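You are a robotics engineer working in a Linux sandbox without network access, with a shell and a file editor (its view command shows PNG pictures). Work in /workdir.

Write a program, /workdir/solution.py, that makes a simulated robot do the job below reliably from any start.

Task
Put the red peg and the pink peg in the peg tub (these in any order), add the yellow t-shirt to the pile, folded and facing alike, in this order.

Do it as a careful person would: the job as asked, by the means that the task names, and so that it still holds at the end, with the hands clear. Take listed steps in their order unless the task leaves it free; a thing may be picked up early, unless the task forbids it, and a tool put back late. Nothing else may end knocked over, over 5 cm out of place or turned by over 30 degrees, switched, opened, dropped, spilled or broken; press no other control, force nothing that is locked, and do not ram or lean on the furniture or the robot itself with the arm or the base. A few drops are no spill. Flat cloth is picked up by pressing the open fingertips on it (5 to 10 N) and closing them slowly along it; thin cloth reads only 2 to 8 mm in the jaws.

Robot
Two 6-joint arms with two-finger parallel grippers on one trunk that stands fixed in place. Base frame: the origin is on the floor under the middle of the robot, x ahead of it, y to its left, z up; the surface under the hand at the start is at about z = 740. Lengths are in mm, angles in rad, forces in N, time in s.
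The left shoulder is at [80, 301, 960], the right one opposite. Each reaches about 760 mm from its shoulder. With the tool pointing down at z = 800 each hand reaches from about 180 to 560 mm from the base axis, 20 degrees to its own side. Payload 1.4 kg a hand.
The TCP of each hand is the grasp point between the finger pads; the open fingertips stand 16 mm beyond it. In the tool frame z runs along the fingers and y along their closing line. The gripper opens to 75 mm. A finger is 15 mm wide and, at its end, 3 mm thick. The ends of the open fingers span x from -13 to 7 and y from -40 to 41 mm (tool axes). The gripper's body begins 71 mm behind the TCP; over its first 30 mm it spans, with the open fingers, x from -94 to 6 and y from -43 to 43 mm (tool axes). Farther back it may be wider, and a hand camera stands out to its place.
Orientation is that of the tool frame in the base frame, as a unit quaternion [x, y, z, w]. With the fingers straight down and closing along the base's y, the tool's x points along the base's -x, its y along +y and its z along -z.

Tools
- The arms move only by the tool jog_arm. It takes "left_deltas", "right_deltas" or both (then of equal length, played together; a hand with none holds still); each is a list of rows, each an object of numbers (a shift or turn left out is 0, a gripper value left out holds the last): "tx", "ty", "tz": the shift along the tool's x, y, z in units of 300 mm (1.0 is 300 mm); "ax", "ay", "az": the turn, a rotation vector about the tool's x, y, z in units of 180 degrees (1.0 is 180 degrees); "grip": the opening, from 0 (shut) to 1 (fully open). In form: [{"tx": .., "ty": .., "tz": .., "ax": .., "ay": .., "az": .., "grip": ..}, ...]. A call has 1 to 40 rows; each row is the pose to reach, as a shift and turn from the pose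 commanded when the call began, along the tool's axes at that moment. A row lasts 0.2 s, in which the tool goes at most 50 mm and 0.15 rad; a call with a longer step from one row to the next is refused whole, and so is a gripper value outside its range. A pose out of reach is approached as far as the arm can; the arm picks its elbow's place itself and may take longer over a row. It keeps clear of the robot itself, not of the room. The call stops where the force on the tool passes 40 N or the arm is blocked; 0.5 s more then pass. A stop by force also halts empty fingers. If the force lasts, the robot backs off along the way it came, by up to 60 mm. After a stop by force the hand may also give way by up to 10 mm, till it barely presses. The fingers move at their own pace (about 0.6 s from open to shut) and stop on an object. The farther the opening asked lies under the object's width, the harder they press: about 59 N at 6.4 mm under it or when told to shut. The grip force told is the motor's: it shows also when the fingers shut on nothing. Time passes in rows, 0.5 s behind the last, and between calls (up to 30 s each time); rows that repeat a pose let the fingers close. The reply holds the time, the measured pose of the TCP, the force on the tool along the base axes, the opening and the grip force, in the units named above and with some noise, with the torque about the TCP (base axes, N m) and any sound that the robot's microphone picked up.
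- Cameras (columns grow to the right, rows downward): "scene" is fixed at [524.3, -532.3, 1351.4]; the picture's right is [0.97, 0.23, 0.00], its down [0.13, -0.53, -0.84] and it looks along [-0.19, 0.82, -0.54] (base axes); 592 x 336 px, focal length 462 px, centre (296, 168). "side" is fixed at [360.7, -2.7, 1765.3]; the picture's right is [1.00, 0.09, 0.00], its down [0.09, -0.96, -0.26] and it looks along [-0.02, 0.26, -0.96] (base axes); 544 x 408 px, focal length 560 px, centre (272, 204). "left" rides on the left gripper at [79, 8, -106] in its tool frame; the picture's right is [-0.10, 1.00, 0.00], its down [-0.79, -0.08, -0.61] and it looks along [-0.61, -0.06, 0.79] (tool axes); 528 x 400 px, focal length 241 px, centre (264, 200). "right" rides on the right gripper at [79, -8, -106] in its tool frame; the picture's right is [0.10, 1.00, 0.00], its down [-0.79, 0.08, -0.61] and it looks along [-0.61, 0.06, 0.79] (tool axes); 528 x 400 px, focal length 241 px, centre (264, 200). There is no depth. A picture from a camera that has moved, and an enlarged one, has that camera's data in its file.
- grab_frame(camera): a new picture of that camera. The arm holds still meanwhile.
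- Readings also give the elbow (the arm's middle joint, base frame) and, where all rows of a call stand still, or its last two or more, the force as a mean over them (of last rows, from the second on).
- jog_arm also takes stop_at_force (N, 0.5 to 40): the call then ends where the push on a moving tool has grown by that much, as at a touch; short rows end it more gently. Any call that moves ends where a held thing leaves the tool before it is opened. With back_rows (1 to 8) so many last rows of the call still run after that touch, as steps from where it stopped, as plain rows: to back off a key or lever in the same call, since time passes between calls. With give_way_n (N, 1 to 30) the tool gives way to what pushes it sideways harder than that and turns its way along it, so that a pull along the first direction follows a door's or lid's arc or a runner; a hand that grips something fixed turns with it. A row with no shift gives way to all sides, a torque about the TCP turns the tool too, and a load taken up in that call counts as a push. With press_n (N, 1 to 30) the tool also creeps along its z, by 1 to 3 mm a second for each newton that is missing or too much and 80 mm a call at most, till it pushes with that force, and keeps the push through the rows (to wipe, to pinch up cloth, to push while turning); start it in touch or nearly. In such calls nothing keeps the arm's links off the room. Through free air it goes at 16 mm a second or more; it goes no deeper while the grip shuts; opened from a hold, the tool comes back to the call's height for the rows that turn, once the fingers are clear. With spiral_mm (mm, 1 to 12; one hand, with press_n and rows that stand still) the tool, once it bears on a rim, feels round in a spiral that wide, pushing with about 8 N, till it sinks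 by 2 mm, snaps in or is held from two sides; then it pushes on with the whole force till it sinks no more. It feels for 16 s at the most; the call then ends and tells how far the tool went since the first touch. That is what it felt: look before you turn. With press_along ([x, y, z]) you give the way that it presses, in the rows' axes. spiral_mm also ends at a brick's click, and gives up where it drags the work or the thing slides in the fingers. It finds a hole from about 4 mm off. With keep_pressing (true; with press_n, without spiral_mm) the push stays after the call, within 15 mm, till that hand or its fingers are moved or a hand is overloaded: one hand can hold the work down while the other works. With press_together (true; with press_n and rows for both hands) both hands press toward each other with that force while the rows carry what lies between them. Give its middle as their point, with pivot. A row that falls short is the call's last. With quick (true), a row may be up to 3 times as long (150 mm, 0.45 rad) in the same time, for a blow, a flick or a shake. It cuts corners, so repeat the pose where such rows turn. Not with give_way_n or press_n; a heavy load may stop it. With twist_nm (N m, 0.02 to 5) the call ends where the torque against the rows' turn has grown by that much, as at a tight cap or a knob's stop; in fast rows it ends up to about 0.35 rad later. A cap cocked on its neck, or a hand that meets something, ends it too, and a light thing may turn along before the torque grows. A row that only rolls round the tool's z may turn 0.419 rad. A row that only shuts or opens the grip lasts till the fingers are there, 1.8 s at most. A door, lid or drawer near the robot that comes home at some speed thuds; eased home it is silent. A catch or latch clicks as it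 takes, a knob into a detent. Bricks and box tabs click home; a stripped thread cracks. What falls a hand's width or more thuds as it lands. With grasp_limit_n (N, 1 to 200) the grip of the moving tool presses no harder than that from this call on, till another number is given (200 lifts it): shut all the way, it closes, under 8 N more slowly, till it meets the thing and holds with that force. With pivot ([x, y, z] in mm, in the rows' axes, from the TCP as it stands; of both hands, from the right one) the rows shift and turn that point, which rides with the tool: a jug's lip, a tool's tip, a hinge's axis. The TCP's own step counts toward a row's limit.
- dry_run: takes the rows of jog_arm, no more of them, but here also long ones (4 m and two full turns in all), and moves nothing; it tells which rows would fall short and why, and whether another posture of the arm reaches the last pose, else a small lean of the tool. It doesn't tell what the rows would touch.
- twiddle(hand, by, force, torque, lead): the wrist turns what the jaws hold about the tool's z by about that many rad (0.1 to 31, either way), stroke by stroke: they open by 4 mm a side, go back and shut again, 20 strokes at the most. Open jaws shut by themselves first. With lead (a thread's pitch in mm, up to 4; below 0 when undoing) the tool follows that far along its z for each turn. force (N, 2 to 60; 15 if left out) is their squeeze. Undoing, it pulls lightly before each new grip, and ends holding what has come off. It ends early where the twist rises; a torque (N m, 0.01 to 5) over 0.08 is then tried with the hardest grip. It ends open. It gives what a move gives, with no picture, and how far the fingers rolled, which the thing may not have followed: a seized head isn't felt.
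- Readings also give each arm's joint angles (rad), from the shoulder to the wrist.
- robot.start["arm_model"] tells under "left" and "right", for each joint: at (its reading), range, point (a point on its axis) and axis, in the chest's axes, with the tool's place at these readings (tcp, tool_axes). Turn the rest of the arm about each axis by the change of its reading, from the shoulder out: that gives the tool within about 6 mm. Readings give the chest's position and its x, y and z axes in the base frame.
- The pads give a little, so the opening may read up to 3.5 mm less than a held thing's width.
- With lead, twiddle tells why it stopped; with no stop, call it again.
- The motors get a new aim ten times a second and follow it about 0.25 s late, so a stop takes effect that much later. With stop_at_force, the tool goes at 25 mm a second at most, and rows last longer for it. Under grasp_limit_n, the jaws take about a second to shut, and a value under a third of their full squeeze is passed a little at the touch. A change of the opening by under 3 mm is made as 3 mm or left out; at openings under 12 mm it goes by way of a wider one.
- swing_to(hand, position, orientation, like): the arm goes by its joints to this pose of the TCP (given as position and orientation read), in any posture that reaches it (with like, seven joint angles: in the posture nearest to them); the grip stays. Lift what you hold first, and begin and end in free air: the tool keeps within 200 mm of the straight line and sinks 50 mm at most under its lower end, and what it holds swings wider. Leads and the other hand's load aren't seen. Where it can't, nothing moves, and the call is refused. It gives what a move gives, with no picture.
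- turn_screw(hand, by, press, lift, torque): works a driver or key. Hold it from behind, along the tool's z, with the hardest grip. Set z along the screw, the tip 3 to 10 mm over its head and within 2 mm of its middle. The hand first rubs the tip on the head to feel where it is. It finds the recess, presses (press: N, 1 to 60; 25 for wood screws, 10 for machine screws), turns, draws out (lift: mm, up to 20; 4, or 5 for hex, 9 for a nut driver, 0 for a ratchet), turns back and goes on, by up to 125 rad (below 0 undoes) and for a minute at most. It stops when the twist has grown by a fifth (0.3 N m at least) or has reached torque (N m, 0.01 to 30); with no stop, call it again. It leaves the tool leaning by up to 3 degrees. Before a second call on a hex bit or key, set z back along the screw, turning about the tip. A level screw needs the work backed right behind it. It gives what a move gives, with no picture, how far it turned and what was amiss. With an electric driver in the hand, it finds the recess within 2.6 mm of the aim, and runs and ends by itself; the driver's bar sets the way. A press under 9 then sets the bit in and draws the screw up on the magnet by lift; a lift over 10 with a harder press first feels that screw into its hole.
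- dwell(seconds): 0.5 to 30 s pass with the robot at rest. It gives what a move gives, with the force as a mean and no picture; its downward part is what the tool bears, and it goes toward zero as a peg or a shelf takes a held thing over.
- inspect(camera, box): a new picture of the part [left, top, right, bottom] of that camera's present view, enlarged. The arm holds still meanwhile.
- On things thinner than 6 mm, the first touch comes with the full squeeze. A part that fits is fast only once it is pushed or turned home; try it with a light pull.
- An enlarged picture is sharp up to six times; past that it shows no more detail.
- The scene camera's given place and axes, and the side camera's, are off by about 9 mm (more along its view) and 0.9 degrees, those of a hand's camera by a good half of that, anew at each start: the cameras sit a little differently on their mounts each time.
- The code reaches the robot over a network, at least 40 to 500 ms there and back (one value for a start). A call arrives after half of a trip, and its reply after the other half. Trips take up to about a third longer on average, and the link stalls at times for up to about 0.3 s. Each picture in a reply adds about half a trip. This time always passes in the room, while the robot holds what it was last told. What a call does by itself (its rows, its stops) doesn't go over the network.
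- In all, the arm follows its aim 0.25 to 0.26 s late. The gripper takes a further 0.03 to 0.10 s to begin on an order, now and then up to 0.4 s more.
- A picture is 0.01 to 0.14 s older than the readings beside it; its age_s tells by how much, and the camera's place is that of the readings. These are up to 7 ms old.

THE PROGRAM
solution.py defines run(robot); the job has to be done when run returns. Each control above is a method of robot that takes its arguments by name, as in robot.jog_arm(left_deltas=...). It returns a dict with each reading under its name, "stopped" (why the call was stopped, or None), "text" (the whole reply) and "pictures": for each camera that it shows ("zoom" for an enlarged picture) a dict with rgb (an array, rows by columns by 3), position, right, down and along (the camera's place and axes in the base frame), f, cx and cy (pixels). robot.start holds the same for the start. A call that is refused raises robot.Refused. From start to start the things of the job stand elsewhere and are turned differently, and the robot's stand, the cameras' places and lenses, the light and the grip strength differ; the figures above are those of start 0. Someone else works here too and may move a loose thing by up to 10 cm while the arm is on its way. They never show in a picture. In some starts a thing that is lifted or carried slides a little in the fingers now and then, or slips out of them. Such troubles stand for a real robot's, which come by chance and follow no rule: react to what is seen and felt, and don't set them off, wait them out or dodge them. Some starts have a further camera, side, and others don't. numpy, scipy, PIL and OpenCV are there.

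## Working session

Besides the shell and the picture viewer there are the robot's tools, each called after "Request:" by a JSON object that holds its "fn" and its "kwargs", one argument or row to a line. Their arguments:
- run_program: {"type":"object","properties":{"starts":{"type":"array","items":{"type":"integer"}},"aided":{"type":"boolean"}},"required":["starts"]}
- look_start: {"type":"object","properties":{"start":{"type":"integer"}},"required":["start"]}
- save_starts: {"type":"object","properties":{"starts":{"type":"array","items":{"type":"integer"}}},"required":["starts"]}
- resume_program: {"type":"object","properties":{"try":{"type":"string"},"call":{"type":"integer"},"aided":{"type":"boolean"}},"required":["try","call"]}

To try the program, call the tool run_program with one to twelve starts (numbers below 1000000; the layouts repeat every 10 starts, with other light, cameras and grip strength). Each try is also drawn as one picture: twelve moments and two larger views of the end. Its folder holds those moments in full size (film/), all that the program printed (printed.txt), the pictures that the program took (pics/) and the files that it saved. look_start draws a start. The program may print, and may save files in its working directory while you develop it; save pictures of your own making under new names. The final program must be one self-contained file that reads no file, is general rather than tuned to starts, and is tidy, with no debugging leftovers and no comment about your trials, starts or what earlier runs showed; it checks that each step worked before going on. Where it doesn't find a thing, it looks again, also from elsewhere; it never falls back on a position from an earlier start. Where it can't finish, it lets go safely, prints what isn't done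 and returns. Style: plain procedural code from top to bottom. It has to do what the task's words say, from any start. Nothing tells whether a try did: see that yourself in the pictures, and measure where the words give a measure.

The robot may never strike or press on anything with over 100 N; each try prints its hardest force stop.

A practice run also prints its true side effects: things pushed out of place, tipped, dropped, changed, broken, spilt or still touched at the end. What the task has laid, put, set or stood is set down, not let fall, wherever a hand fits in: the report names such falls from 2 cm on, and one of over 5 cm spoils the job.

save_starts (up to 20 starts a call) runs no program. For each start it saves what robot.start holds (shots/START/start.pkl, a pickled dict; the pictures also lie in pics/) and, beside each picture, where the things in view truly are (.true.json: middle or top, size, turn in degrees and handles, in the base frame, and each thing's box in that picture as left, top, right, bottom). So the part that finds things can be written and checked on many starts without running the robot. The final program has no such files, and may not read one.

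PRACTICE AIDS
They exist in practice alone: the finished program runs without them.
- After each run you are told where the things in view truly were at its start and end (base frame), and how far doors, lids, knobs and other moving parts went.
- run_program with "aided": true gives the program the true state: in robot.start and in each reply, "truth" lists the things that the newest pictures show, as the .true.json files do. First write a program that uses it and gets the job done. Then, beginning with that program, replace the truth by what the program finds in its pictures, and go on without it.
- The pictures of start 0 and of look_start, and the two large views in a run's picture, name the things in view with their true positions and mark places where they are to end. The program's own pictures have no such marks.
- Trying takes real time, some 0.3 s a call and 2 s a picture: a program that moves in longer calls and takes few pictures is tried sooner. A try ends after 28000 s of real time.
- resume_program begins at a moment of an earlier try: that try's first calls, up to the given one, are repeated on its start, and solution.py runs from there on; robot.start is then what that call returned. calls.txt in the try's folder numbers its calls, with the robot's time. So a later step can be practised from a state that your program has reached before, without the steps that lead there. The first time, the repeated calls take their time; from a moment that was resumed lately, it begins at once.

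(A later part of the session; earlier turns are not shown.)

```bash
cd /workdir; cat src/a_head.py src/b_arm.py
```

```text
"""Put two pegs in the peg tub, then fold the yellow t-shirt and lay it on the pile.

Lengths are in mm and angles in degrees unless a name says otherwise. A hand's pose is
that of its fingertips, in the base frame, after the correction found by calibrate().
"""
import cv2
import numpy as np

HANDS = ("left", "right")
SIDE = {"left": 1, "right": -1}
TABLE = 740.0
CLOTH = TABLE + 2
STAND = 195.0
UP = np.array([0.0, 0.0, 1.0])

# The robot: the fingertip in the tool frame, and per joint its dead band (which grows with
# the arm's reach), how far it droops past its command, its unread sag and its stiffness.
TIP = np.array([5.0, 0.0, 16.0])
PLAY = np.radians([0.43, 0.46, 1.1, 1.4, 0.85, 1.0])
PLAY_PER_REACH = np.radians([0.0, 0.29, 0.0, 0.0, 0.0, 0.0]) / 100
DROOP = np.radians([0.0, 0.2, 0.22, 0.0, 0.0, 0.0])
SAG = np.radians([0.0, -0.08, 0.0, -0.6, -0.55, -0.6]) / 100
CAMERA = np.array([79.0, 0.0, -106.0])
CLEAR_VIEW = np.array([-0.29, 0.0, 0.96])
STIFFNESS = np.array([160.0, 160.0, 160.0, 30.0, 30.0, 20.0]) * 1000

# The flat t-shirt: u runs from the hem to the collar, v to the left of its middle.
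HEM_CORNER = np.array([0.0, 166.5])
CUFF_CORNER = np.array([341.0, 261.0])
NECK = 434.0
HALF_OUTLINE = np.array([HEM_CORNER, (265, 166.5), (250, 205), CUFF_CORNER, (401, 156),
                         (438, 66), (449, 54), (437, 34), (NECK, 0)])
OUTLINE = np.vstack([HALF_OUTLINE[:-1] * [1, -1], HALF_OUTLINE[::-1]])

UNKNOWN, BARE, YELLOW, GREEN, RED, PINK, BLUE, OTHER = range(8)

robot = None
now = {}
arms = {}
whites = {}


class Failed(Exception):
    """A step did not work, or cannot be done."""


# ---------------------------------------------------------------- geometry

def unit(angle):
    return np.array([np.cos(np.radians(angle)), np.sin(np.radians(angle))])


def heading(d):
    return float(np.degrees(np.arctan2(d[1], d[0])))


def wrap(angle, period=360.0):
    return (angle + period / 2) % period - period / 2


def at(xy, z):
    return np.array([xy[0], xy[1], z], float)


def rotation(vector):
    return cv2.Rodrigues(np.asarray(vector, float))[0]


def rotation_vector(R):
    w = np.array([R[2, 1] - R[1, 2], R[0, 2] - R[2, 0], R[1, 0] - R[0, 1]]) / 2
    size = np.linalg.norm(w)
    return w * np.arctan2(size, (np.trace(R) - 1) / 2) / max(size, 1e-12)


def from_quaternion(q):
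    v = np.array(q[:3], float)
    size = np.linalg.norm(v)
    return rotation(v * 2 * np.arctan2(size, q[3]) / max(size, 1e-12))


def tool(yaw, tilt=0.0, toward=None):
    """Fingers down, closing across yaw, their tips swung out by tilt (toward yaw if not told)."""
    d = unit(yaw if toward is None else toward)
    return (rotation(np.radians(tilt) * np.array([d[1], -d[0], 0]))
            @ rotation(np.radians(yaw) * UP) @ np.diag([-1.0, 1.0, -1.0]))


def to_base(frame, uv):
    """A frame on the table is (x, y, angle)."""
    return np.asarray(uv, float) @ np.array([unit(frame[2]), unit(frame[2] + 90)]) + frame[:2]


def to_frame(frame, xy):
    return (np.asarray(xy, float)[..., :2] - frame[:2]) @ np.array([unit(frame[2]), unit(frame[2] + 90)]).T


def offsets(points, polygon):
    """Signed distances of points from a polygon's edge."""
    sides = np.roll(polygon, -1, 0) - polygon
    d = points[:, None] - polygon
    d = d - np.clip((d * sides).sum(2) / (sides ** 2).sum(1), 0, 1)[..., None] * sides
    k = (d ** 2).sum(2).argmin(1)
    d, sides = d[np.arange(len(d)), k], sides[k]
    return np.linalg.norm(d, axis=1) * np.sign(d[:, 0] * sides[:, 1] - d[:, 1] * sides[:, 0])


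def robust_fit(residuals, start, spread, scales):
    """Gauss-Newton with outliers weighted down and a normal prior around the start."""
    x = np.zeros(len(start))
    for scale in scales:
        e = residuals(start + x * spread)
        J = np.array([residuals(start + (x + d) * spread) - e for d in np.eye(len(x)) * 0.02]).T / 0.02
        w = 0.4 / (scale ** 2 + e ** 2)
        x = x - np.linalg.solve(J.T @ (J * w[:, None]) + np.eye(len(x)), J.T @ (w * e) + x)
    return start + x * spread


# ---------------------------------------------------------------- arms

def set_up_arms():
    now.update(robot.start if "left_position" in robot.start else robot.dwell(seconds=0.5))
    origin, axes = np.array(now["chest position"]), np.array(now["chest axes"])
    for hand in HANDS:
        model = robot.start["arm_model"][hand]
        limits = np.array(model["range"], float)
        used = limits[:, 1] - limits[:, 0] > 0.1
        axis = np.array(model["axis"])[used] @ axes
        u, _, v = np.linalg.svd((np.array(model["tool_axes"]) @ axes).T)
        arms[hand] = {
            "used": used, "limits": limits[used], "at": np.array(model["at"])[used],
            "point": np.array(model["point"])[used] @ axes + origin,
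            "axis": axis / np.linalg.norm(axis, axis=1)[:, None],
            "tcp": np.array(model["tcp"]) @ axes + origin, "tool": u @ v,
            "fix": np.zeros(12), "opening": 75.0,
        }
        restart_from_reading(hand)


def joints(hand):
    return np.array(now[hand + "_joint angles"])[arms[hand]["used"]]


def chain(hand, q):
    """The TCP, the tool's axes, and the joints' points and axes, at the angles q."""
    arm = arms[hand]
    R, shift, points, axes = np.eye(3), np.zeros(3), [], []
    for point, axis, by in zip(arm["point"], arm["axis"], q - arm["at"]):
        points.append(R @ point + shift)
        axes.append(R @ axis)
        turn = rotation(axis * by)
        shift, R = shift + R @ (point - turn @ point), R @ turn
    return R @ arm["tcp"] + shift, R @ arm["tool"], np.array(points), np.array(axes)


def corrected(link, fix):
    """Where fingertips and tool truly are, with the joints' zero errors and their sag."""
    tcp, R, points, axes = link
    tip = tcp + R @ TIP
    lever = np.cross(axes, tcp + R @ [10, 0, -100] - points)[:, 2]
    error = fix[:6] + SAG * lever
    return tip + error @ np.cross(axes, tip - points), rotation(error @ axes) @ R


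def pose(hand):
    return corrected(chain(hand, joints(hand)), arms[hand]["fix"])


def solve_joints(hand, tip, R, q):
    """Joint readings near q that put the fingertips at this pose, or None."""
    arm = arms[hand]
    for _ in range(40):
        link = chain(hand, q)
        got, got_R = corrected(link, arm["fix"])
        error = np.r_[tip - got, 200 * rotation_vector(R @ got_R.T)]
        if np.linalg.norm(error) < 0.3:
            return q
        J = np.vstack([np.cross(link[3], got - link[2]).T, 200 * link[3].T])
        step = J.T @ np.linalg.solve(J @ J.T + 50 * np.eye(6), error)
        q = q + step * min(1.0, 0.4 / np.abs(step).max())
        q = np.clip(q, arm["limits"][:, 0] + 0.05, arm["limits"][:, 1] - 0.05)
    return None


def outward(hand, place):
    return heading(np.asarray(place[:2]) - arms[hand]["point"][0][:2])


def can_reach(hand, tip, R):
    """Whether the arm gets there with its elbow still well bent."""
    guess = np.array([np.radians(outward(hand, tip)), 0.5, 1.3, 1.0, 1.57, 0.0])
    q = solve_joints(hand, tip, R, guess)
    return (q is not None and q[2] > 0.75 - np.arccos(min(-R[2, 2], 1)) / 3
            and abs(q[3]) < arms[hand]["limits"][3, 1] - 0.1)


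def reaching(hand, tip, yaw, least=0.0, toward=None):
    """The least tilted tool at this yaw that reaches tip."""
    for tilt in np.arange(least, 72, 2.0):
        R = tool(yaw, tilt, outward(hand, tip) if toward is None else toward)
        if can_reach(hand, tip, R):
            return R
    raise Failed(f"the {hand} hand cannot reach {np.round(tip)}")


def leaned(hand, tip, R, near):
    """This pose and its joints, the tool leaning outward if the arm is too short for it otherwise."""
    for lean in range(0, 40, 2):
        axes = tool(0, lean, outward(hand, tip)) @ tool(0).T @ R
        q = solve_joints(hand, tip, axes, near)
        if q is not None and q[2] > 0.42:
            return (tip, axes), q
    raise Failed(f"the {hand} hand cannot reach {np.round(tip)}")


def command(hand, q, lead, push):
    """The pose to send so that the joints come to q from the side that lead tells, pushing down."""
    tcp, R, points, axes = chain(hand, q)
    play = PLAY + PLAY_PER_REACH * np.linalg.norm((tcp - points[0])[:2])
    load = -push * np.cross(axes, tcp + R @ TIP - points)[:, 2] / STIFFNESS
    limits = arms[hand]["limits"]
    return chain(hand, np.clip(q + play * lead - DROOP + load, limits[:, 0] + 0.01, limits[:, 1] - 0.01))[:2]


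def aim_at_reading(hand):
    arms[hand].update(q=joints(hand), aim=pose(hand), lead=np.zeros(6), push=0.0)


def restart_from_reading(hand):
    aim_at_reading(hand)
    arms[hand]["sent"] = chain(hand, joints(hand))[:2]


def plan(paths, step):
    """Cut the paths into rows. Gives per hand a list of its states, one a row.

    A path is a list of (tip, tool, opening) or (tip, tool, opening, downward push); None keeps a
    value. Each joint is commanded ahead of its motion by its dead band.
    """
    state = {h: {k: arms[h][k] for k in ("aim", "q", "lead", "push", "opening", "sent")} for h in paths}
    rows = {h: [] for h in paths}
    for goals, longest in zip(zip(*paths.values()), np.resize(step, 99)):
        legs, count = {}, 1
        for hand, (tip, R, opening, *push) in zip(paths, goals):
            old = state[hand]
            shift = np.zeros(3) if tip is None else np.asarray(tip, float) - old["aim"][0]
            turn = np.zeros(3) if R is None else rotation_vector(R @ old["aim"][1].T)
            legs[hand] = (old, shift, turn, old["opening"] if opening is None else opening, push[0] if push else 0.0)
            count = max(count, int(np.ceil(max(np.linalg.norm(shift) / longest, np.linalg.norm(turn) / 0.125) - 1e-6)))
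        for part in np.arange(1, count + 1) / count:
            new = {}
            for hand, (old, shift, turn, opening, push) in legs.items():
                aim, q = leaned(hand, old["aim"][0] + shift * part, rotation(turn * part) @ old["aim"][1], state[hand]["q"])
                lead = np.clip(state[hand]["lead"] + (q - state[hand]["q"]) / 0.004, -1, 1)
                push = old["push"] + (push - old["push"]) * part
                new[hand] = dict(aim=aim, q=q, lead=lead, push=push, opening=opening, sent=command(hand, q, lead, push))
            add_rows(rows, state, new)
            state = new
    return rows


def add_rows(rows, last, new):
    """Add one step, split up where it is longer than a row may be."""
    gaps = {h: (new[h]["sent"][0] - last[h]["sent"][0],
                rotation_vector(new[h]["sent"][1] @ last[h]["sent"][1].T)) for h in new}
    count = 1 + int(max(max(np.linalg.norm(d) / 49, np.linalg.norm(r) / 0.147) for d, r in gaps.values()))
    for hand, (shift, turn) in gaps.items():
        tcp, R = last[hand]["sent"]
        for part in np.arange(1, count + 1) / count:
            rows[hand].append(dict(new[hand], sent=(tcp + shift * part, rotation(turn * part) @ R)))


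def as_deltas(hand, rows):
    tcp, R = arms[hand]["sent"]
    deltas = []
    for row in rows:
        values = np.r_[R.T @ (row["sent"][0] - tcp) / 300, rotation_vector(R.T @ row["sent"][1]) / np.pi,
                       row["opening"] / 75]
        deltas.append(dict(zip(("tx", "ty", "tz", "ax", "ay", "az", "grip"), map(float, values))))
    return deltas


def move(paths, step=40.0, **options):
    """Play the hands' paths together, step mm a row (or a step for each leg); True if they ran to their end."""
    rows = plan(paths, step)
    while any(rows.values()):
        batch = {h: rows[h][:40] for h in rows}
        rows = {h: rows[h][40:] for h in rows}
        now.update(robot.jog_arm(**{h + "_deltas": as_deltas(h, batch[h]) for h in batch}, **options))
        for hand in batch:
            arms[hand].update(batch[hand][-1])
        trace(paths)  #dev
        if now["stopped"] or "out of reach" in now["text"]:
            for hand in batch:
                restart_from_reading(hand)
            return False
    return True


def is_clear(paths):
    """Whether the paths can be played without an arm meeting the robot."""
    try:
        rows = plan(paths, 60.0)
    except Failed:
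        return False
    picked = np.unique(np.linspace(0, len(rows[next(iter(rows))]) - 1, 12).round().astype(int))
    reply = robot.dry_run(**{h + "_deltas": as_deltas(h, [rows[h][i] for i in picked]) for h in rows})
    if "short" in reply["text"]: say("  dry", reply["text"][:260])  #dev
    return "short" not in reply["text"]


def settle(hands, within=3.5):
    """Take out what friction has left between the aim and the reading."""
    for _ in range(2):
        paths = {h: [(*arms[h]["aim"], None)] for h in hands
                 if np.linalg.norm(pose(h)[0] - arms[h]["aim"][0]) > within}
        if not paths:
            return
        for hand in paths:
            aim_at_reading(hand)
        move(paths)


def go(hand, tip, R, opening=None, clear=850.0):
    """Bring one hand to a pose, travelling no lower than clear and turning the way its wrist can."""
    here, here_R = arms[hand]["aim"]
    path = [(tip, R, opening)]
    if np.linalg.norm(tip[:2] - here[:2]) > 40:
        if tip[2] < clear:
            path.insert(0, (at(tip, clear), R, opening))
        rolls = [wrap(heading(-axes[:2, 0]) - outward(hand, p)) for p, axes in ((here, here_R), (tip, R))]
        if abs(rolls[0] - rolls[1]) > 90:
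            middle = at((here + tip) / 2, max(clear, (here[2] + tip[2]) / 2))
            path.insert(0, (middle, reaching(hand, middle, outward(hand, middle) + np.mean(rolls)), opening))
        if here[2] < clear - 20:
            path.insert(0, (at(here, clear), None, None))
    if not move({hand: path}):
        raise Failed(f"the {hand} hand was held up on its way")


def resting(hand):
    place = arms[hand]["point"][0][:2] + [210, SIDE[hand] * 60]
    return at(place, 930), tool(SIDE[hand] * 10), None


def rest(*hands):
    """Lift the hands and draw them back to their own sides."""
    paths = {}
    for hand in hands:
        tip = arms[hand]["aim"][0]
        lift = max(870 - tip[2], 0)
        paths[hand] = [(tip + at(-unit(outward(hand, tip)) * lift / 3 * (tip[0] > 400), lift), None, None), resting(hand)]
    if not move(paths):
        raise Failed("a hand was held up on its way back")
```

```bash
cd /workdir; cat src/e_cloth.py src/z_dev.py src/x5.py
```

```text
# ---------------------------------------------------------------- handling cloth

V = dict(half=94, right_half=160, cuff_w=30, hem_w=32, out=5, bulge=16, comb=20, low=14, push=10, fold_w=32, length=231,  #dev
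         hem_comb=18, hem_low=15, lift=260, lay_w=36, near_yaw=52, near_end=5, far_yaw=-55, far_end=0, far_u=178,  #dev
         top=220, lay_z=18, lay_comb=18, gap=38, floor=4)  #dev


def press_down(grips, floor):
    """Set the open fingertips on the cloth. grips gives each hand's (middle, tool, opening)."""
    for _ in range(2):
        move({h: [(at(p, floor + 45), R, w), (at(p, floor + 16), R, w)] for h, (p, R, w) in grips.items()}, step=(35, 10))
        settle(grips)
        move({h: [(at(p, floor), R, w)] + [(at(p, floor - 1), R, w, V["push"] * k / 3) for k in (1, 2, 3)]
              for h, (p, R, w) in grips.items()}, step=4)
        if all(np.linalg.norm(pose(h)[0][:2] - grips[h][0]) < 9 for h in grips):
            break


def pinch(edges, floor=CLOTH):
    """Pinch up the cloth at its edge. edges gives each hand's (point outside the edge, way in, tool, opening).

    The inner finger stays where it came down while the outer one sweeps the edge toward it.
    Gives for each hand the place where that inner finger took hold.
    """
    press_down({h: (p + way * w / 2, R, w) for h, (p, way, R, w) in edges.items()}, floor)
    holds = {h: pose(h)[0][:2] + way * w / 2 for h, (p, way, R, w) in edges.items()}
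    paths = {}
    for hand, (_, way, _, w) in edges.items():
        start = arms[hand]["aim"][0]
        paths[hand] = [(start + at(way * part * w / 2, 0), None, opening, V["push"])
                       for part, opening in ((0.25, 0.85 * w), (0.5, 0.62 * w), (0.75, 0.4 * w), (1.0, 0.0), (1.0, 0.0))]
    move(paths, grasp_limit_n=200)
    return holds


def holds_cloth(hand):
    return now[hand + "_grip_width"] > 0.4


def over_fold(reach, bulge, count=4):
    """The way of a held edge over its fold line, as (distance past the line, height), the cloth hanging slack."""
    part = np.linspace(-1, 1, 2 * count + 1)[1:]
    return np.c_[part * reach, (1 - np.abs(part)) * (reach + 4 * bulge * np.abs(part))]


def look_at_shirt(frame, middle, hand="left"):
    return look_from_above(hand, to_base(frame, middle), frame[2] - SIDE[hand] * 85, 1000)


def yellow_outline(views, frame, z):
    """The largest patch of yellow, as points of a frame."""
    box = (-160, 560, -330, 330)
    votes = sum((labels == YELLOW) * 1.0 - (labels == BARE) for labels in (top_view(v, frame, box, z) for v in views))
    found = blobs(cv2.morphologyEx((votes > 0).astype(np.uint8), cv2.MORPH_OPEN, np.ones((5, 5), np.uint8)), 9)
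    if not found:
        raise Failed("the yellow t-shirt is lost from view")
    return found[0] + [box[0], box[2]]


def border(points, axis, sign, first, last):
    """The patch's border on one side along an axis, for each mm across from first to last."""
    across = np.floor(points[:, 1 - axis]).astype(int)
    found = [(k + 0.5, sign * (sign * points[across == k, axis]).max()) for k in range(int(first), int(last), 2) if (across == k).any()]
    if len(found) < 3:
        raise Failed("the yellow t-shirt does not lie as expected")
    return np.array(found)


# ---------------------------------------------------------------- folding

def fold_side(frame, s, goal, half):
    """Take cuff and side seam on side s, draw the shirt to the goal frame, and fold over what lies beyond half."""
    cuff_hand, seam_hand = ("left", "right") if s > 0 else ("right", "left")
    yaws = {cuff_hand: frame[2] - s * 8, seam_hand: frame[2] + s * 45}
    points = {cuff_hand: to_base(frame, (CUFF_CORNER + [-3, V["out"] - 3]) * [1, s]),
              seam_hand: to_base(frame, (max(25, 282 - frame[0]), s * (HEM_CORNER[1] + V["out"] - 1)))}
    edges = {h: (p, unit(yaws[h] - s * 90), reaching(h, at(p, CLOTH + 70), yaws[h], 6 if h == cuff_hand else 30, yaws[h]),
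                 V["cuff_w"] if h == cuff_hand else V["hem_w"]) for h, p in points.items()}
    move({h: [(at(p + way * w / 2, CLOTH + 70), R, w)] for h, (p, way, R, w) in edges.items()})
    holds = {h: to_frame(frame, p) for h, p in pinch(edges).items()}
    say("holds", holds, [now[h + "_grip_width"] for h in HANDS])  #dev

    paths, ends = {}, {cuff_hand: goal[2] - s * 14, seam_hand: goal[2] + s * 12}
    lean = {cuff_hand: (8, None), seam_hand: (38, s * 78)}
    for hand in HANDS:
        u, v = holds[hand]
        reach = max(s * v - half - 3, 0)
        places = [at(to_base(goal, (u, v)), CLOTH + 8)]
        for past, height in over_fold(reach, V["bulge"] if reach else 0):
            places.append(at(to_base(goal, (u, v - s * (reach + past))), CLOTH + max(height + 3, V["low"] if past > 0 else 8)))
        if not reach:
            ends[hand] = yaws[hand]
        paths[hand] = [(at(to_base(frame, (u, v)), CLOTH + 8), None, None)] + [
            (p, reaching(hand, p, yaw, *lean[hand]), None) for p, yaw in zip(places, np.linspace(yaws[hand], ends[hand], len(places)))]
    move(paths, step=[10, 14] + [24] * 6 + [16, 12])
    say("laid", [now[h + "_grip_width"] for h in HANDS])  #dev
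    onward = at(unit(goal[2] - s * 90), 0)
    paths = {}
    for hand, comb in ((cuff_hand, V["comb"]), (seam_hand, V["hem_comb"] * (half < 130))):
        tip = arms[hand]["aim"][0] + onward * comb
        places = [tip, tip + UP * 35, at(tip, 840) + [-20 * (hand == cuff_hand), SIDE[hand] * 80, 0]]
        paths[hand] = [(None, None, 24.0), (None, None, None)] + [(p, reaching(hand, p, ends[hand], *lean[hand]), None) for p in places]
    move(paths, step=[40, 40, 15, 20, 40])


def fold_in_half(frame, points):
    """Lay the hem on the shoulders. Gives the frame at the middle of the fold."""
    way, edges, w = unit(frame[2]), {}, V["fold_w"]
    for hand, s in SIDE.items():
        v = s * max(s * np.median(border(points, 1, s, 10, 45)[:, 1]) - 26, 58)
        u = np.median(border(points, 0, -1, v - 8, v + 8)[:, 1])
        edges[hand] = [to_base(frame, (u - V["out"] - 1, v)), way, None, w]
    tilt = 16 if np.linalg.norm(edges["left"][0] - edges["right"][0]) > 185 else 30
    for hand, s in SIDE.items():
        edges[hand][2] = tool(frame[2] - s * 88, tilt)
    move({h: [(at(p + way * w / 2, 850), R, w)] for h, (p, way, R, w) in edges.items()})
    holds = {h: to_frame(frame, p) for h, p in pinch(edges, CLOTH + 1).items()}
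    say("holds", holds, [now[h + "_grip_width"] for h in HANDS])  #dev
    held = np.mean([u for u, v in holds.values()])
    place = lambda hand, u, height: at(to_base(frame, (u, holds[hand][1])), CLOTH + height)
    move({h: [(place(h, held, 20), None, None), (place(h, held, V["lift"]), tool(frame[2] - s * 88, 26), None)]
          for h, s in SIDE.items()}, step=(10, 25))
    seen_points = yellow_outline([look(h) for h in HANDS], frame, CLOTH + 3)
    neck = np.percentile(seen_points[np.abs(seen_points[:, 1]) < 75, 0], 99.8)
    say("neck", neck, "held", held)  #dev
    neck = np.clip(neck, held + 220, held + 310)
    fold, reach = neck - V["length"], 449 - held - V["length"] - 9
    paths = {}
    for hand, s in SIDE.items():
        paths[hand] = []
        for past, height in over_fold(reach, V["bulge"])[3:]:
            tip = place(hand, fold + past, max(height + 14, V["hem_low"]))
            yaw = frame[2] - s * (88 - 10 * past / reach)
            paths[hand].append((tip, reaching(hand, tip, yaw, tilt + 4, yaw + s * 30 * past / reach), None))
    move(paths, step=(25, 25, 25, 20, 14))
    say("laid", [now[h + "_grip_width"] for h in HANDS])  #dev
    paths = {}
    for hand, s in SIDE.items():
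        ahead = arms[hand]["aim"][0] + at(way * V["comb"], 0)
        R = reaching(hand, ahead + UP * 30, frame[2] - s * 78, tilt + 4, frame[2] - s * 48)
        paths[hand] = [(None, None, 24.0), (None, None, None), (ahead, R, None), (ahead + UP * 35, R, None),
                       (ahead + at(unit(frame[2] + s * 140) * 70, 90), R, None)]
    move(paths, step=[40, 40, 15, 20, 40])
    return np.r_[to_base(frame, (fold, 0)), frame[2]]


def measure_bundle(view, frame):
    """The frame of the shirt folded in half, at its near left corner, and its length."""
    points = yellow_outline([view], frame, CLOTH + 12)
    fold = np.median(border(points, 0, -1, -40, 70)[:, 1])
    edge = border(points, 1, 1, fold + 20, fold + 190)
    slope, offset = np.polyfit(*edge.T, 1)
    corner = np.r_[to_base(frame, (fold, offset + slope * fold)), frame[2] + np.degrees(slope)]
    length = np.percentile(points[np.abs(points[:, 1]) < 75, 0], 99.8) - fold
    say("bundle", corner.round(1), "length", length, "edge", edge[::10, 1].round())  #dev
    return corner, length


# ---------------------------------------------------------------- the pile

def push_pile(pile, goal):
    """Slide the pile sideways to the goal frame with the two open fingertips, turning it on the way."""
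    s = np.sign(goal[1] - pile[1])
    stand_off = 95 + (3 if s < 0 else 18)

    def pusher(frame, gap, z):
        tip = at(to_base(frame, (0, -s * (stand_off + gap))), z)
        yaw = min(frame[2] + 90, outward("left", tip) + 108)
        return tip, (reaching("left", tip, yaw) if s < 0 else tool(yaw, 22)), None

    go("left", *pusher(pile, 24, 845)[:2], 75.0, clear=870)
    path = [pusher(pile, 24, TABLE + 30), pusher(pile, 24, TABLE + 8), pusher(pile, 0, TABLE + 8)]
    for part in np.linspace(0, 1, 6)[1:]:
        frame = pile[:3] + (goal[:3] - pile[:3]) * [part, part, min(1, 1.4 * part)]
        path.append(pusher(frame, -3, TABLE + 8))
    pushed = move({"left": path}, step=[20, 8, 6] + [12] * 5)
    move({"left": [pusher(goal, 20, TABLE + 12), pusher(goal, 25, 860)] if pushed else
          [(at(arms["left"]["aim"][0], 860), None, None)]}, step=(10, 30))


def lay_on_pile(corner, length, pile):
    """Lift the shirt by its left edge, let its other side trail onto the pile, and lay it over, front up."""
    w, width = V["lay_w"], 189
    yaws = {"right": corner[2] + V["near_yaw"], "left": corner[2] + V["far_yaw"]}
    edges = {}
    for hand, u in (("right", 22), ("left", V["far_u"])):
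        way = unit(yaws[hand] - 90)
        point = to_base(corner, (u, V["out"])) - unit(corner[2]) * (way @ unit(corner[2])) * w * 0.7
        edges[hand] = (point, way, tool(yaws[hand], 30 if hand == "right" else 16), w)
    move({h: [(at(p + way * w / 2, 830), R, w)] for h, (p, way, R, w) in edges.items()})
    holds = {h: to_frame(corner, p) for h, p in pinch(edges, CLOTH + V["floor"]).items()}
    say("holds", holds, [now[h + "_grip_width"] for h in HANDS])  #dev
    paths = {}
    ends = {"right": pile[2] + V["near_end"], "left": pile[2] + V["far_end"]}
    for hand, (u, v) in holds.items():
        reach = width + v
        over = lambda across, height: at(to_base(pile, (u - length / 2, across)), PILE_TOP + height)
        places = [at(to_base(corner, (u, v)), CLOTH + 25), at(to_base(corner, (u, v + 15)), PILE_TOP + 60),
                  over(-60, 170), over(30, V["top"] - 5), over(92, V["top"]), over(100, 175)]
        places += [over(94 - past, max(height + 18, V["lay_z"])) for past, height in over_fold(reach, 24)[4:]]
        turns = np.r_[0, 0, 0, 0, 0, 0.2, 0.5, 0.8, 1, 1]
        least = (34, 42, 50, 54, 54, 54, 52, 50, 48, 46) if hand == "right" else (16, 16, 10, 0, 0, 0, 0, 0, 0, 0)
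        paths[hand] = [(p, reaching(hand, p, yaws[hand] + k * (ends[hand] - yaws[hand]), tilt, 80 if hand == "right" else yaws[hand]), None)
                       for p, k, tilt in zip(places, turns, least)]
    move({h: p[:6] for h, p in paths.items()}, step=(10, 20, 22, 22, 20, 15))
    devlook("scene", "side")  #dev
    move({h: p[6:] for h, p in paths.items()}, step=(18, 20, 18, 12))
    say("laid", [now[h + "_grip_width"] for h in HANDS])  #dev
    devlook("scene")  #dev
    onward = at(unit(pile[2] - 90), 0)
    paths = {}
    for hand in HANDS:
        tip = arms[hand]["aim"][0] + onward * V["lay_comb"]
        paths[hand] = [(None, None, 28.0), (None, None, None), (tip, None, None), (tip + onward * 15 + UP * 35, None, None),
                       (at(tip + onward * (20 if hand == "left" else 110), 880), None, None)]
    move(paths, step=[40, 40, 12, 20, 40])

import time, pickle, traceback
T0=time.time(); LOG=open('log.txt','w',buffering=1); NP=[0]; TRUTH={}
np.set_printoptions(suppress=True,linewidth=200)
import builtins
def say(*a): builtins.print(*a,file=LOG)
print=say
def trace(paths):
    import sys
    s=f"  {sys._getframe(2).f_code.co_name}:{sys._getframe(2).f_lineno} t={now['time']} r={time.time()-T0:.0f}"
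    for h in paths:
        p=pose(h)[0]; s+=f" |{h[0]} {p.round().astype(int)} e{(p-arms[h]['aim'][0]).round().astype(int)} F{np.round(now[h+'_force']).astype(int)} w{now[h+'_grip_width']}"
    say(s,now['stopped'] or '')
    for l in now['text'].split('\n'):
        if l and not l.startswith(('time','left_','right_','chest','left joints','right joints','truth','stops so far','stopped')): say('    >',l[:300])
def seen(reply):
    for t in reply.get('truth',[]): TRUTH[t['name']]=t
_as_view=as_view
def as_view(camera,picture):
    v=_as_view(camera,picture); NP[0]+=1
    c,R=camera_pose(v); pickle.dump(dict(v,place=c,axes=R,link=None,raw={k:v[k] for k in('place','axes','link')},truth=dict(TRUTH)),open(f'view{NP[0]:03d}_{camera}.pkl','wb')); say(f'  view{NP[0]:03d}_{camera}')
    return v
def shirt_truth():
    t=TRUTH.get('yellow t-shirt')
    if t: say('   truth',np.array(t['own_corners']).astype(int).tolist(),t['neck'],t['top_z'])
def run(the_robot):
    global robot
    robot=the_robot; seen(robot.start)
    try: main()
    except Exception: say(traceback.format_exc())
def devlook(*cams):
    for c in cams:
        if c in robot.start['pictures']: seen(robot.grab_frame(camera=c))
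    shirt_truth()
def start_number():
    import os,re
    m=re.search(r'start(\d+)',os.getcwd()); say('cwd',os.getcwd())
    return int(m.group(1)) if m else int(sum(robot.start['left_position'])*10)
def prepare(frame):
    goal=np.array([255,max(20,frame[1]-122),0])
    fold_side(frame,-1,goal,V['right_half']); rest(*HANDS)
    views=[look_at_shirt(goal,(225,150)),look_at_shirt(goal,(225,0))]
    frame,share=fit_shirt(views,goal,lambda p:p[:,1]>-40); shirt_truth(); say('goal',goal,'frame',frame.round(1),share)
    rest('left')
    fold_side(frame,1,frame,V['half']); rest(*HANDS)
    points=yellow_outline([look_at_shirt(frame,(225,-20))],frame,CLOTH+4); shirt_truth(); say('strip',border(points,1,1,10,420)[::20,1].round()); rest('left')
    frame=fold_in_half(frame,points); rest(*HANDS)
    return frame
def fetch(frame,pile):
    corner,length=measure_bundle(look_at_shirt(frame,(115,0)),frame); shirt_truth()
    work=np.r_[to_base(corner,(114,V['gap']+95)),corner[2]]
    push_pile(pile,work)
    view=look_at_shirt(corner,(115,60)); near=see_pile(view,work); say('work',work.round(1),near.round(1))
    rest('left')
    return view,near
def finish(frame,view,near,pile):
    corner,length=measure_bundle(view,frame)
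    lay_on_pile(corner,length,near); rest(*HANDS)
    say('pile',near.round()); look_at_shirt(near,(0,0)); say('placed'); devlook('scene','side'); say(TRUTH.get('yellow t-shirt'))
    push_pile(near,pile)
    say('pile',pile.round()); look_from_above('left',pile,10,1010); rest('left'); devlook('scene','side'); say(TRUTH.get('yellow t-shirt'))
def main():
    set_up_arms()
    n=start_number()
    V.update([dict(),dict(right_half=94),dict(lay_w=28,fold_w=26,far_end=30,lay_comb=0)][n//10%3]); say(n,V)
    frame=find_shirt_and_calibrate()
    pile=find_pile(np.array(SEARCH_PLACES[2],float))[1]; say('home',pile.round())
    say('left',put_pegs_in_tub(pile))
    rest('left')
    frame=prepare(frame)
    view,near=fetch(frame,pile)
    pickle.dump((frame,view,near,pile,arms,whites),open('state.pkl','wb')); robot.dwell(seconds=0.5); say('STATE',now['time'])
    finish(frame,view,near,pile)
```

```bash
cd /workdir; cat src/c_see.py src/d_pegs.py
```

```text
# ---------------------------------------------------------------- pictures

def camera_pose(view, fix=None):
    """The place and axes of a view's camera; a hand's camera with its arm's correction."""
    if view["link"] is None:
        return view["place"], view["axes"]
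    fix = arms[view["camera"]]["fix"] if fix is None else fix
    tip, R = corrected(view["link"], fix)
    return tip + R @ (view["place"] + fix[9:12] - TIP), R @ rotation(fix[6:9]) @ view["axes"]


def project(view, points):
    place, axes = camera_pose(view)
    d = (points - place) @ axes
    return d[..., :2] / np.maximum(d[..., 2:], 1e-3) * view["f"] + view["centre"]


def on_plane(view, pixels, z, fix=None):
    """Where the pixels' rays meet the height z, and about how many mm a pixel spans there."""
    place, axes = camera_pose(view, fix)
    rays = np.c_[(pixels - view["centre"]) / view["f"], np.ones(len(pixels))] @ axes.T
    down = np.maximum(-rays[:, 2], 0.02)
    depth = (place[2] - z) / down
    span = depth * np.sqrt(np.linalg.norm(rays, axis=1) / down) / view["f"]
    return place[:2] + rays[:, :2] * depth[:, None], span


def hand_mask(view, opening):
    """The pixels of a hand camera that its own gripper covers."""
    mask = np.zeros(view["rgb"].shape[:2], np.uint8)
    tip, R = corrected(view["link"], arms[view["camera"]]["fix"])
    half = opening / 2
    parts = [[(x, s * y, z) for s in (-1, 1) for x, y, z in ((8, 70, -64), (-94, 70, -100), (20, 60, -90))]]
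    for s in (-1, 1):
        parts.append([(x, s * (half + y), z) for x, y, z in
                      ((8, -2, 17), (8, 6, 17), (10, -3, -68), (10, 30, -52), (-35, -3, -68), (-14, -2, 17))])
    for part in parts:
        corners = project(view, tip + (np.array(part) - TIP) @ R.T)
        cv2.fillConvexPoly(mask, cv2.convexHull(np.clip(corners, -3000, 3000).astype(np.int32)), 1)
    return mask > 0


def table_colour(view):
    """The colour of the bare table in this camera, which serves as its white."""
    grid = np.mgrid[260:740:10, -250:620:10].reshape(2, -1).T
    u, v = project(view, np.c_[grid, np.full(len(grid), TABLE)]).astype(int).T
    rows, columns = view["rgb"].shape[:2]
    inside = (u >= 0) & (u < columns) & (v >= 0) & (v < rows)
    colours = cv2.blur(view["rgb"], (3, 3))[v[inside], u[inside]] + 1.0
    colours = colours[(colours.min(1) > 0.6 * colours.max(1)) & (colours.max(1) < 250)]
    if len(colours) < 30:
        return np.array([1.03, 1.0, 0.85])
    colours = colours[colours.sum(1) >= np.median(colours.sum(1))]
    return np.median(colours / colours[:, 1:2], axis=0)


def colour_labels(rgb, white):
    image = cv2.GaussianBlur(rgb.astype(np.float32), (0, 0), 0.7) / white + 4
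    a, b = np.log(image[..., 0] / image[..., 1]), np.log(image[..., 2] / image[..., 1])
    chroma, hue, light = np.hypot(a, b), np.degrees(np.arctan2(b, a)), image.max(2)
    labels = np.where(chroma < 0.38, BARE, OTHER).astype(np.uint8)
    for label, least, first, last in ((OTHER, 0.2, -160, -115), (YELLOW, 0.38, -100, -65), (GREEN, 0.5, -165, -125),
                                      (RED, 0.38, -25, 14), (PINK, 0.25, 20, 50), (BLUE, 0.3, 115, 170)):
        labels[(chroma > least) & (hue > first) & (hue < last)] = label
    labels[light < 0.22 * np.percentile(light, 80)] = UNKNOWN
    return labels


def as_view(camera, picture):
    view = {"camera": camera, "rgb": picture["rgb"], "f": picture["f"], "link": None,
            "centre": np.array([picture["cx"], picture["cy"]]), "place": np.array(picture["position"], float),
            "axes": np.array([picture["right"], picture["down"], picture["along"]], float).T}
    if camera in HANDS:
        R = from_quaternion(now[camera + "_orientation"])
        view.update(link=chain(camera, joints(camera)), axes=R.T @ view["axes"],
                    place=(view["place"] - now[camera + "_position"]) @ R)
    if camera not in whites:
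        whites[camera] = table_colour(view)
    view["labels"] = colour_labels(view["rgb"], whites[camera])
    if camera in HANDS:
        view["labels"][hand_mask(view, now[camera + "_grip_width"])] = UNKNOWN
    return view


def look(camera):
    if camera in HANDS:
        now.update(robot.dwell(seconds=0.5))
    reply = robot.grab_frame(camera=camera)
    seen(reply)  #dev
    return as_view(camera, reply["pictures"][camera])


def viewpoint(hand, place, yaw, height):
    """The pose at this height from which the hand's camera has a place in clear view."""
    for tilt in np.arange(0, 50, 3.0):
        R = tool(yaw, tilt, outward(hand, place))
        camera, ray = R @ (CAMERA - TIP), R @ CLEAR_VIEW
        tip = at(place[:2] - camera[:2] - ray[:2] * (TABLE + 15 - height - camera[2]) / ray[2], height)
        if can_reach(hand, tip, R):
            return tip, R
    raise Failed(f"the {hand} hand cannot look at {np.round(place[:2])}")


def look_from_above(hand, place, yaw, height):
    go(hand, *viewpoint(hand, place, yaw, height), 75.0 if arms[hand]["opening"] else None)
    return look(hand)


def top_view(view, frame, box, z):
    """The labels on a 1 mm grid over box = (first u, last u, first v, last v) of a frame, at height z."""
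    uv = np.moveaxis(np.mgrid[box[0]:box[1], box[2]:box[3]], 0, -1) + 0.5
    xy = to_base(frame, uv)
    pixels = project(view, np.dstack([xy, np.full(xy.shape[:2], z)])) - 0.5
    return cv2.remap(view["labels"], np.clip(pixels, -9, 9000).astype(np.float32), None, cv2.INTER_NEAREST)


def blobs(mask, bridge):
    """The connected parts of a mask, gaps and holes closed, as arrays of grid points; largest first."""
    kernel = cv2.getStructuringElement(cv2.MORPH_ELLIPSE, (bridge, bridge))
    closed = cv2.morphologyEx(mask.astype(np.uint8), cv2.MORPH_CLOSE, kernel)
    found = []
    for contour in cv2.findContours(closed, cv2.RETR_EXTERNAL, cv2.CHAIN_APPROX_SIMPLE)[0]:
        if cv2.contourArea(contour) > 150:
            found.append(np.argwhere(cv2.drawContours(np.zeros_like(closed), [contour], 0, 1, -1)) + 0.5)
    return sorted(found, key=len, reverse=True)


def rectangle(points):
    """The smallest rectangle round the points, as (x, y, angle of its length, length, width)."""
    (x, y), (a, b), angle = cv2.minAreaRect(points.astype(np.float32))
    return np.array([x, y, wrap(angle + (90 if b > a else 0), 180), max(a, b), min(a, b)])


def find_things(view, label, z, bridge):
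    """The patches of one colour on the table, as arrays of base (x, y)."""
    box = (180, 860, -260, 740)
    labels = top_view(view, np.zeros(3), box, z)
    return [points + [box[0], box[2]] for points in blobs(labels == label, bridge)]


def cloth_edge(view, most):
    """Pixels along which yellow meets the bare table."""
    labels, near = view["labels"], np.ones((3, 3), np.uint8)
    yellow, bare = (labels == YELLOW).astype(np.uint8), (labels == BARE).astype(np.uint8)
    yellow = cv2.morphologyEx(yellow, cv2.MORPH_OPEN, np.ones((5, 5), np.uint8))
    edge = (yellow & cv2.dilate(bare, near)) | (bare & cv2.dilate(yellow, near))
    edge &= cv2.erode((labels == YELLOW).astype(np.uint8) | bare, np.ones((5, 5), np.uint8), borderValue=0)
    pixels = np.argwhere(edge)[:, ::-1] + 0.5
    return pixels[np.linspace(0, len(pixels) - 1, min(most, len(pixels))).astype(int)]


# ---------------------------------------------------------------- finding the shirt, calibration

def search_shirt(views):
    """The flat shirt's frame, roughly, from any views: the placing of the outline that covers most yellow."""
    box, cell = (40, 940, -500, 700), 10
    votes = 0
    for view in views:
        labels = top_view(view, np.zeros(3), box, CLOTH)
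        votes = votes + cv2.resize((labels == YELLOW) - 0.5 * (labels == BARE), None, fx=1 / cell, fy=1 / cell,
                                   interpolation=cv2.INTER_AREA)
    best, middle = (0.0, None), np.array([225.0, 0.0])
    for angle in range(-180, 180, 5):
        shape = to_base(np.array([320, 320, angle]), OUTLINE - middle) / cell
        mask = cv2.fillPoly(np.zeros((64, 64), np.float32), [shape[:, ::-1].round().astype(np.int32)], 1)
        score = cv2.filter2D(np.clip(votes, -1, 1), -1, mask / mask.sum(), borderType=cv2.BORDER_CONSTANT)
        if score.max() > best[0]:
            place = (np.array(np.unravel_index(score.argmax(), score.shape)) + 0.5) * cell + [box[0], box[2]]
            best = score.max(), np.r_[place - unit(angle) * middle[0], angle]
    return best[1] if best[0] > 0.5 else None


def shirt_edge(view, frame, most):
    """The cloth's edge pixels that lie near the outline in this frame, and are seen sharply."""
    pixels = cloth_edge(view, 2000)
    points, span = on_plane(view, pixels, CLOTH)
    pixels = pixels[(np.abs(offsets(to_frame(frame, points), OUTLINE)) < 25 + 15 * span) & (span < 3.2)]
    return pixels[np.linspace(0, len(pixels) - 1, min(most, len(pixels))).astype(int)]


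def fit_shirt(views, frame, keep=None):
    """The shirt's frame fitted to the edges seen, and the share of them that it explains."""
    points = np.vstack([on_plane(v, shirt_edge(v, frame, 300), CLOTH)[0] for v in views])
    if keep is not None:
        points = points[keep(to_frame(frame, points))]
    if len(points) < 40:
        return frame, 0.0
    frame = robust_fit(lambda f: offsets(to_frame(f, points), OUTLINE), frame, np.array([50, 50, 15]),
                       (30, 20, 12, 8, 5, 3, 3))
    return frame, float(np.mean(np.abs(offsets(to_frame(frame, points), OUTLINE)) < 7))


def find_fingertips(views):
    """The open fingertips in the tool frame and in the picture: they alone stay dark in all views."""
    light = np.max([cv2.GaussianBlur(v["rgb"].max(2) / np.percentile(v["rgb"].max(2), 80), (0, 0), 0.7)
                    for v in views], axis=0)
    points = np.array([[5.5, -40.2, 16], [5.5, 40.2, 16]])
    d = (points - views[0]["place"]) @ views[0]["axes"]
    found = []
    for u, v in (d[:, :2] / d[:, 2:] * views[0]["f"] + views[0]["centre"] - 25).astype(int):
        patch = light[v:v + 55, u:u + 50]
        dark = patch < (np.percentile(patch, 3) + np.percentile(patch, 80)) / 2
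        _, parts, sizes, _ = cv2.connectedComponentsWithStats(dark.astype(np.uint8))
        rows, columns = np.nonzero(parts == 1 + sizes[1:, cv2.CC_STAT_AREA].argmax())
        found.append((u + columns[rows <= rows.min() + 1].mean() + 0.5, v + rows.min()))
    return points, np.array(found)


def calibration_views(frame):
    """Each hand looks at the shirt from high up and from where it will later work."""
    views = {}
    x, y = to_base(frame, (225, 0)) - [225, 0]
    for hand, s in SIDE.items():
        views[hand] = []
        for dx, dy, z, yaw, tilt, toward in ((60, 160, 990, -15, 10, None), (190, 110, 990, -90, 14, None),
                                             (270, 210, 860, 10, 22, 10), (170, 60, 920, 45, 10, None),
                                             (60, -90, 860, -55, 27, -55)):
            tip = np.array([max(x + dx, 300), np.clip(y, -50, 110) + s * dy, z])
            go(hand, tip, reaching(hand, tip, s * yaw, tilt, None if toward is None else s * toward), 75.0)
            views[hand].append(look(hand))
        rest(hand)
    return views


def calibrate(views, frame):
    """Fit the joints' zero errors, the cameras' mounts and the shirt's frame so that all views agree."""
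    edges = {h: [shirt_edge(v, frame, 90) for v in views[h]] for h in HANDS}
    tips = {h: find_fingertips(views[h]) for h in HANDS}

    def misfits(x):
        found = []
        for hand, fix in zip(HANDS, x[:24].reshape(2, 12)):
            for view, pixels in zip(views[hand], edges[hand]):
                points, span = on_plane(view, pixels, CLOTH, fix)
                found.append(offsets(to_frame(x[24:], points), OUTLINE) / (0.6 * span + 0.25))
            view = views[hand][0]
            d = (tips[hand][0] - view["place"] - fix[9:12]) @ rotation(fix[6:9]) @ view["axes"]
            found.append(np.tile((d[:, :2] / d[:, 2:] * view["f"] + view["centre"] - tips[hand][1]).ravel(), 12))
        return found

    spread = np.repeat([0.012, 0.04, 0.008, 4.5], 3)
    x = robust_fit(lambda x: np.concatenate(misfits(x)), np.r_[np.zeros(24), frame],
                   np.r_[spread, spread, 30, 30, 8], (20, 12, 8, 5, 3, 2, 2, 2))
    errors = [np.median(np.abs(e)) for e in misfits(x) if len(e) > 20]
    say("calibration", np.round(errors, 1), x[24:].round(1), np.degrees(x[:6]).round(1), np.degrees(x[12:18]).round(1))  #dev
    if len(errors) < 9 or np.mean(np.array(errors) < 3) < 0.85:
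        return None
    for hand, fix in zip(HANDS, x[:24].reshape(2, 12)):
        arms[hand]["fix"] = fix
        arms[hand]["aim"] = corrected(chain(hand, arms[hand]["q"]), fix)
    return x[24:]


def find_shirt_and_calibrate():
    views = [as_view(camera, picture) for camera, picture in robot.start["pictures"].items()]
    rest(*HANDS)
    for attempt in range(3):
        frame = search_shirt(views)
        if frame is not None:
            frame = calibrate(calibration_views(fit_shirt(views, frame)[0]), fit_shirt(views, frame)[0])
        if frame is not None:
            return frame
        views = [look("scene")]
        for hand, s in SIDE.items():
            views.append(look_from_above(hand, np.array([440 + 30 * attempt, 80 + s * 80]), -s * 70, 1000))
            rest(hand)
    raise Failed("the flat yellow t-shirt was not found")


# ---------------------------------------------------------------- pegs

PEG_HEIGHT = 16.0
TUB_RIM = TABLE + 35
PILE_TOP = TABLE + 42
SEARCH_PLACES = ((360, 310), (600, 450), (380, 500), (540, 220), (380, 60), (560, -60), (560, 620))


def nearest(candidates, near):
    return min(candidates, key=lambda c: np.linalg.norm(c[:2] - near[:2])) if candidates else None


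def is_whole(view, thing, z):
    """Whether nothing hides the border of a rectangle."""
    length, width = int(thing[3] / 2) + 6, int(thing[4] / 2) + 6
    return np.mean(top_view(view, thing[:3], (-length, length, -width, width), z) == UNKNOWN) < 0.02


def see_peg(view, colour, near, z=TABLE + PEG_HEIGHT / 2, shortest=62):
    """The peg of this colour as a rectangle along its middle line, or None."""
    pegs = []
    for points in find_things(view, colour, z, 9):
        frame = np.r_[points.mean(0), wrap(heading(np.linalg.eigh(np.cov(points.T))[1][:, 1]), 180)]
        u, v = to_frame(frame, points).T
        if shortest < np.ptp(u) < 110 and np.ptp(v) < 36:
            pegs.append(np.r_[to_base(frame, ((u.min() + u.max()) / 2, 0)), frame[2], np.ptp(u), np.ptp(v)])
    return nearest(pegs, near)


def see_tub(view, near):
    """The tub's rim as a rectangle, or None."""
    tubs = [rectangle(points) for points in find_things(view, GREEN, TUB_RIM, 13) if len(points) > 5000]
    return nearest([t for t in tubs if 100 < t[3] < 175 and 60 < t[4] < 125 and t[1] > -100], near)


def see_pile(view, near):
    """The top of the pile as a rectangle, or None."""
    piles = [rectangle(points) for points in find_things(view, BLUE, PILE_TOP - 10, 25) if len(points) > 12000]
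    return nearest([p for p in piles if p[3] < 290 and p[4] < 260], near)


def search(name, see, near, yaw, z, height):
    """Look where a thing is expected, then from other places, till it lies wholly in view."""
    places = [near] + list(SEARCH_PLACES)
    for attempt in range(14):
        if not places:
            break
        place = np.array(places.pop(0), float)
        try:
            view = look_from_above("left", place, yaw + (0, 30, -30)[attempt % 3], height)
        except Failed:
            continue
        found = see(view, near)
        if found is not None and is_whole(view, found, z) and np.linalg.norm(found[:2] - place[:2]) < 70:
            return view, found
        if found is None and attempt == 0:
            found = see(look("scene"), near)
        if found is not None:
            places.insert(0, found)
    raise Failed(f"the {name} was not found")


def find_tub(near):
    return search("peg tub", see_tub, near, 70, TUB_RIM, 940)


def find_pile(near):
    return search("pile", see_pile, near, 10, PILE_TOP, 1010)


def release_pose(tub, across):
    """The pose for letting go of a peg in the tub: as low as the fingers fit in over its near wall."""
    out = outward("left", tub)
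    side = unit(tub[2] + 90) * np.sign(unit(tub[2] + 90) @ unit(out))
    place, choices = tub[:2] + side * across, []
    for off in (0, -15, 15, -28, 28):
        for yaw in (tub[2] + off - 180, tub[2] + off, tub[2] + off + 180):
            if not -60 <= yaw - out <= 108:
                continue
            try:
                R = reaching("left", at(place, TABLE + 20), yaw)
            except Failed:
                continue
            roll = np.degrees(np.arctan2(R[:2, 2] @ side, -R[2, 2]))
            pitch = np.degrees(np.arcsin(-R[2, 0]))
            gap = 44 + across - 14 * np.cos(np.radians(roll))
            z = max(TABLE + 8 + 11 * abs(R[2, 1]) + 0.6 * max(pitch - 24, 0),
                    TUB_RIM + 2 + 14 * np.sin(np.radians(roll)) - gap * np.tan(np.radians(70 - max(roll, 0))))
            choices.append((z + 0.15 * abs(off) + 0.2 * abs(pitch), at(place, z), yaw, pitch))
    if not choices:
        raise Failed("the peg tub is out of reach")
    return min(choices, key=lambda c: c[0])[1:]


def holds_peg():
    return 6 < now["left_grip_width"] < 30


def pick_peg(name, colour, near, pitch, pile):
    """Take the peg by its middle, the tool pitched as it will be in the tub as far as there is room."""
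    for _ in range(4):
        view, peg = search(name, lambda view, near: see_peg(view, colour, near), near, 0, TABLE, 900)
        floor = TABLE
        if np.all(np.abs(to_frame(pile, peg)) < pile[3:] / 2):
            floor = PILE_TOP
            peg = nearest([p for p in (see_peg(view, colour, peg, floor + PEG_HEIGHT / 2, 45), peg) if p is not None][:1], peg)
        for tilt in np.arange(min(pitch, 24), -25, -8):
            grip = at(peg[:2] + unit(peg[2]) * tilt / 10, floor + 4)
            try:
                R = reaching("left", grip + UP * 45, peg[2], tilt, peg[2])
            except Failed:
                R = reaching("left", grip + UP * 45, peg[2])
            path = [(at(grip, 860), reaching("left", at(grip, 860), peg[2]), 36.0), (grip + UP * 45, R, None)]
            if is_clear({"left": path + [(grip, R, None)]}):
                break
        else:
            raise Failed(f"the {name} is out of reach")
        move({"left": path}, step=(40, 20))
        near, again = peg, see_peg(look("left"), colour, peg, floor + PEG_HEIGHT / 2, 40)
        say(name, peg.round(), None if again is None else again.round())  #dev
        if again is not None and np.all(np.abs(to_frame(peg, again)) < (22, 7)) and abs(wrap(again[2] - peg[2], 180)) < 14:
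            break
    grip[:2] += unit(peg[2] + 90) * (0 if again is None else np.clip(to_frame(peg, again)[1], -7, 7))
    if move({"left": [(grip + UP * 24, R, None), (grip, R, None)]}, step=7):
        settle(["left"], 6)
        move({"left": [(None, None, 0.0)]}, grasp_limit_n=25)
    move({"left": [(grip + UP * 25, None, None), (at(grip, PILE_TOP + 45), path[0][1], None)]}, step=25)
    return peg, holds_peg()


def place_peg(tub, across, pile):
    """Carry the peg round the pile to the tub, see that the tub is still there, and set the peg down in it."""
    for _ in range(3):
        tip, yaw, _ = release_pose(tub, across)
        above = at(tip[:2] - unit(outward("left", tip)) * 25, TUB_RIM + 65)
        corner = np.array([min(tip[0], pile[0] + 170), min(tip[1], pile[1] - 130), PILE_TOP + 45])
        way = [corner, above] if arms["left"]["aim"][0][0] < corner[0] - 60 else [above]
        path = [(p, reaching("left", p, yaw + outward("left", p) - outward("left", above)), None) for p in way]
        if not move({"left": path}, step=35) or not holds_peg():
            return tub
        labels = top_view(look("left"), tub[:3], (-60, 60, -36, 36), TUB_RIM - 8)
        say("tub", tub.round(), np.bincount(labels.ravel(), minlength=8))  #dev
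        if np.mean(labels == GREEN) > 0.2 and np.mean(labels == BARE) < 0.1:
            break
        tub = find_tub(tub)[1]
    tip, yaw, _ = release_pose(tub, across)
    R = reaching("left", tip + UP * 5, yaw)
    over = at(tip[:2] - unit(outward("left", tip)) * 6, TUB_RIM + 25)
    move({"left": [(over, reaching("left", over, yaw), None), (tip, R, None)]}, step=(15, 8))
    settle(["left"], 8)
    move({"left": [(None, None, now["left_grip_width"] + 10), (None, None, None),
                   (tip - R[:, 2] * 12 + UP * 25, None, None), (above, reaching("left", above, yaw), None)]},
         step=20, grasp_limit_n=200)
    return tub


def is_in_tub(view, colour, tub):
    return (top_view(view, tub[:3], (-66, 66, -42, 42), TABLE + 20) == colour).sum() > 120


def put_pegs_in_tub(pile):
    """Gives the names of the pegs that are not in the tub."""
    pegs = {"red peg": (RED, 16), "pink peg": (PINK, -2)}
    view, tub = find_tub(np.array(SEARCH_PLACES[1], float))
    for name, (colour, across) in pegs.items():
        peg = np.array(SEARCH_PLACES[0], float)
        for _ in range(5):
            if is_in_tub(view, colour, tub):
                break
            peg, held = pick_peg(name, colour, peg, release_pose(tub, across)[2], pile)
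            if held:
                view, tub = find_tub(place_peg(tub, across, pile))
    return [name for name, (colour, _) in pegs.items() if not is_in_tub(view, colour, tub)]
```

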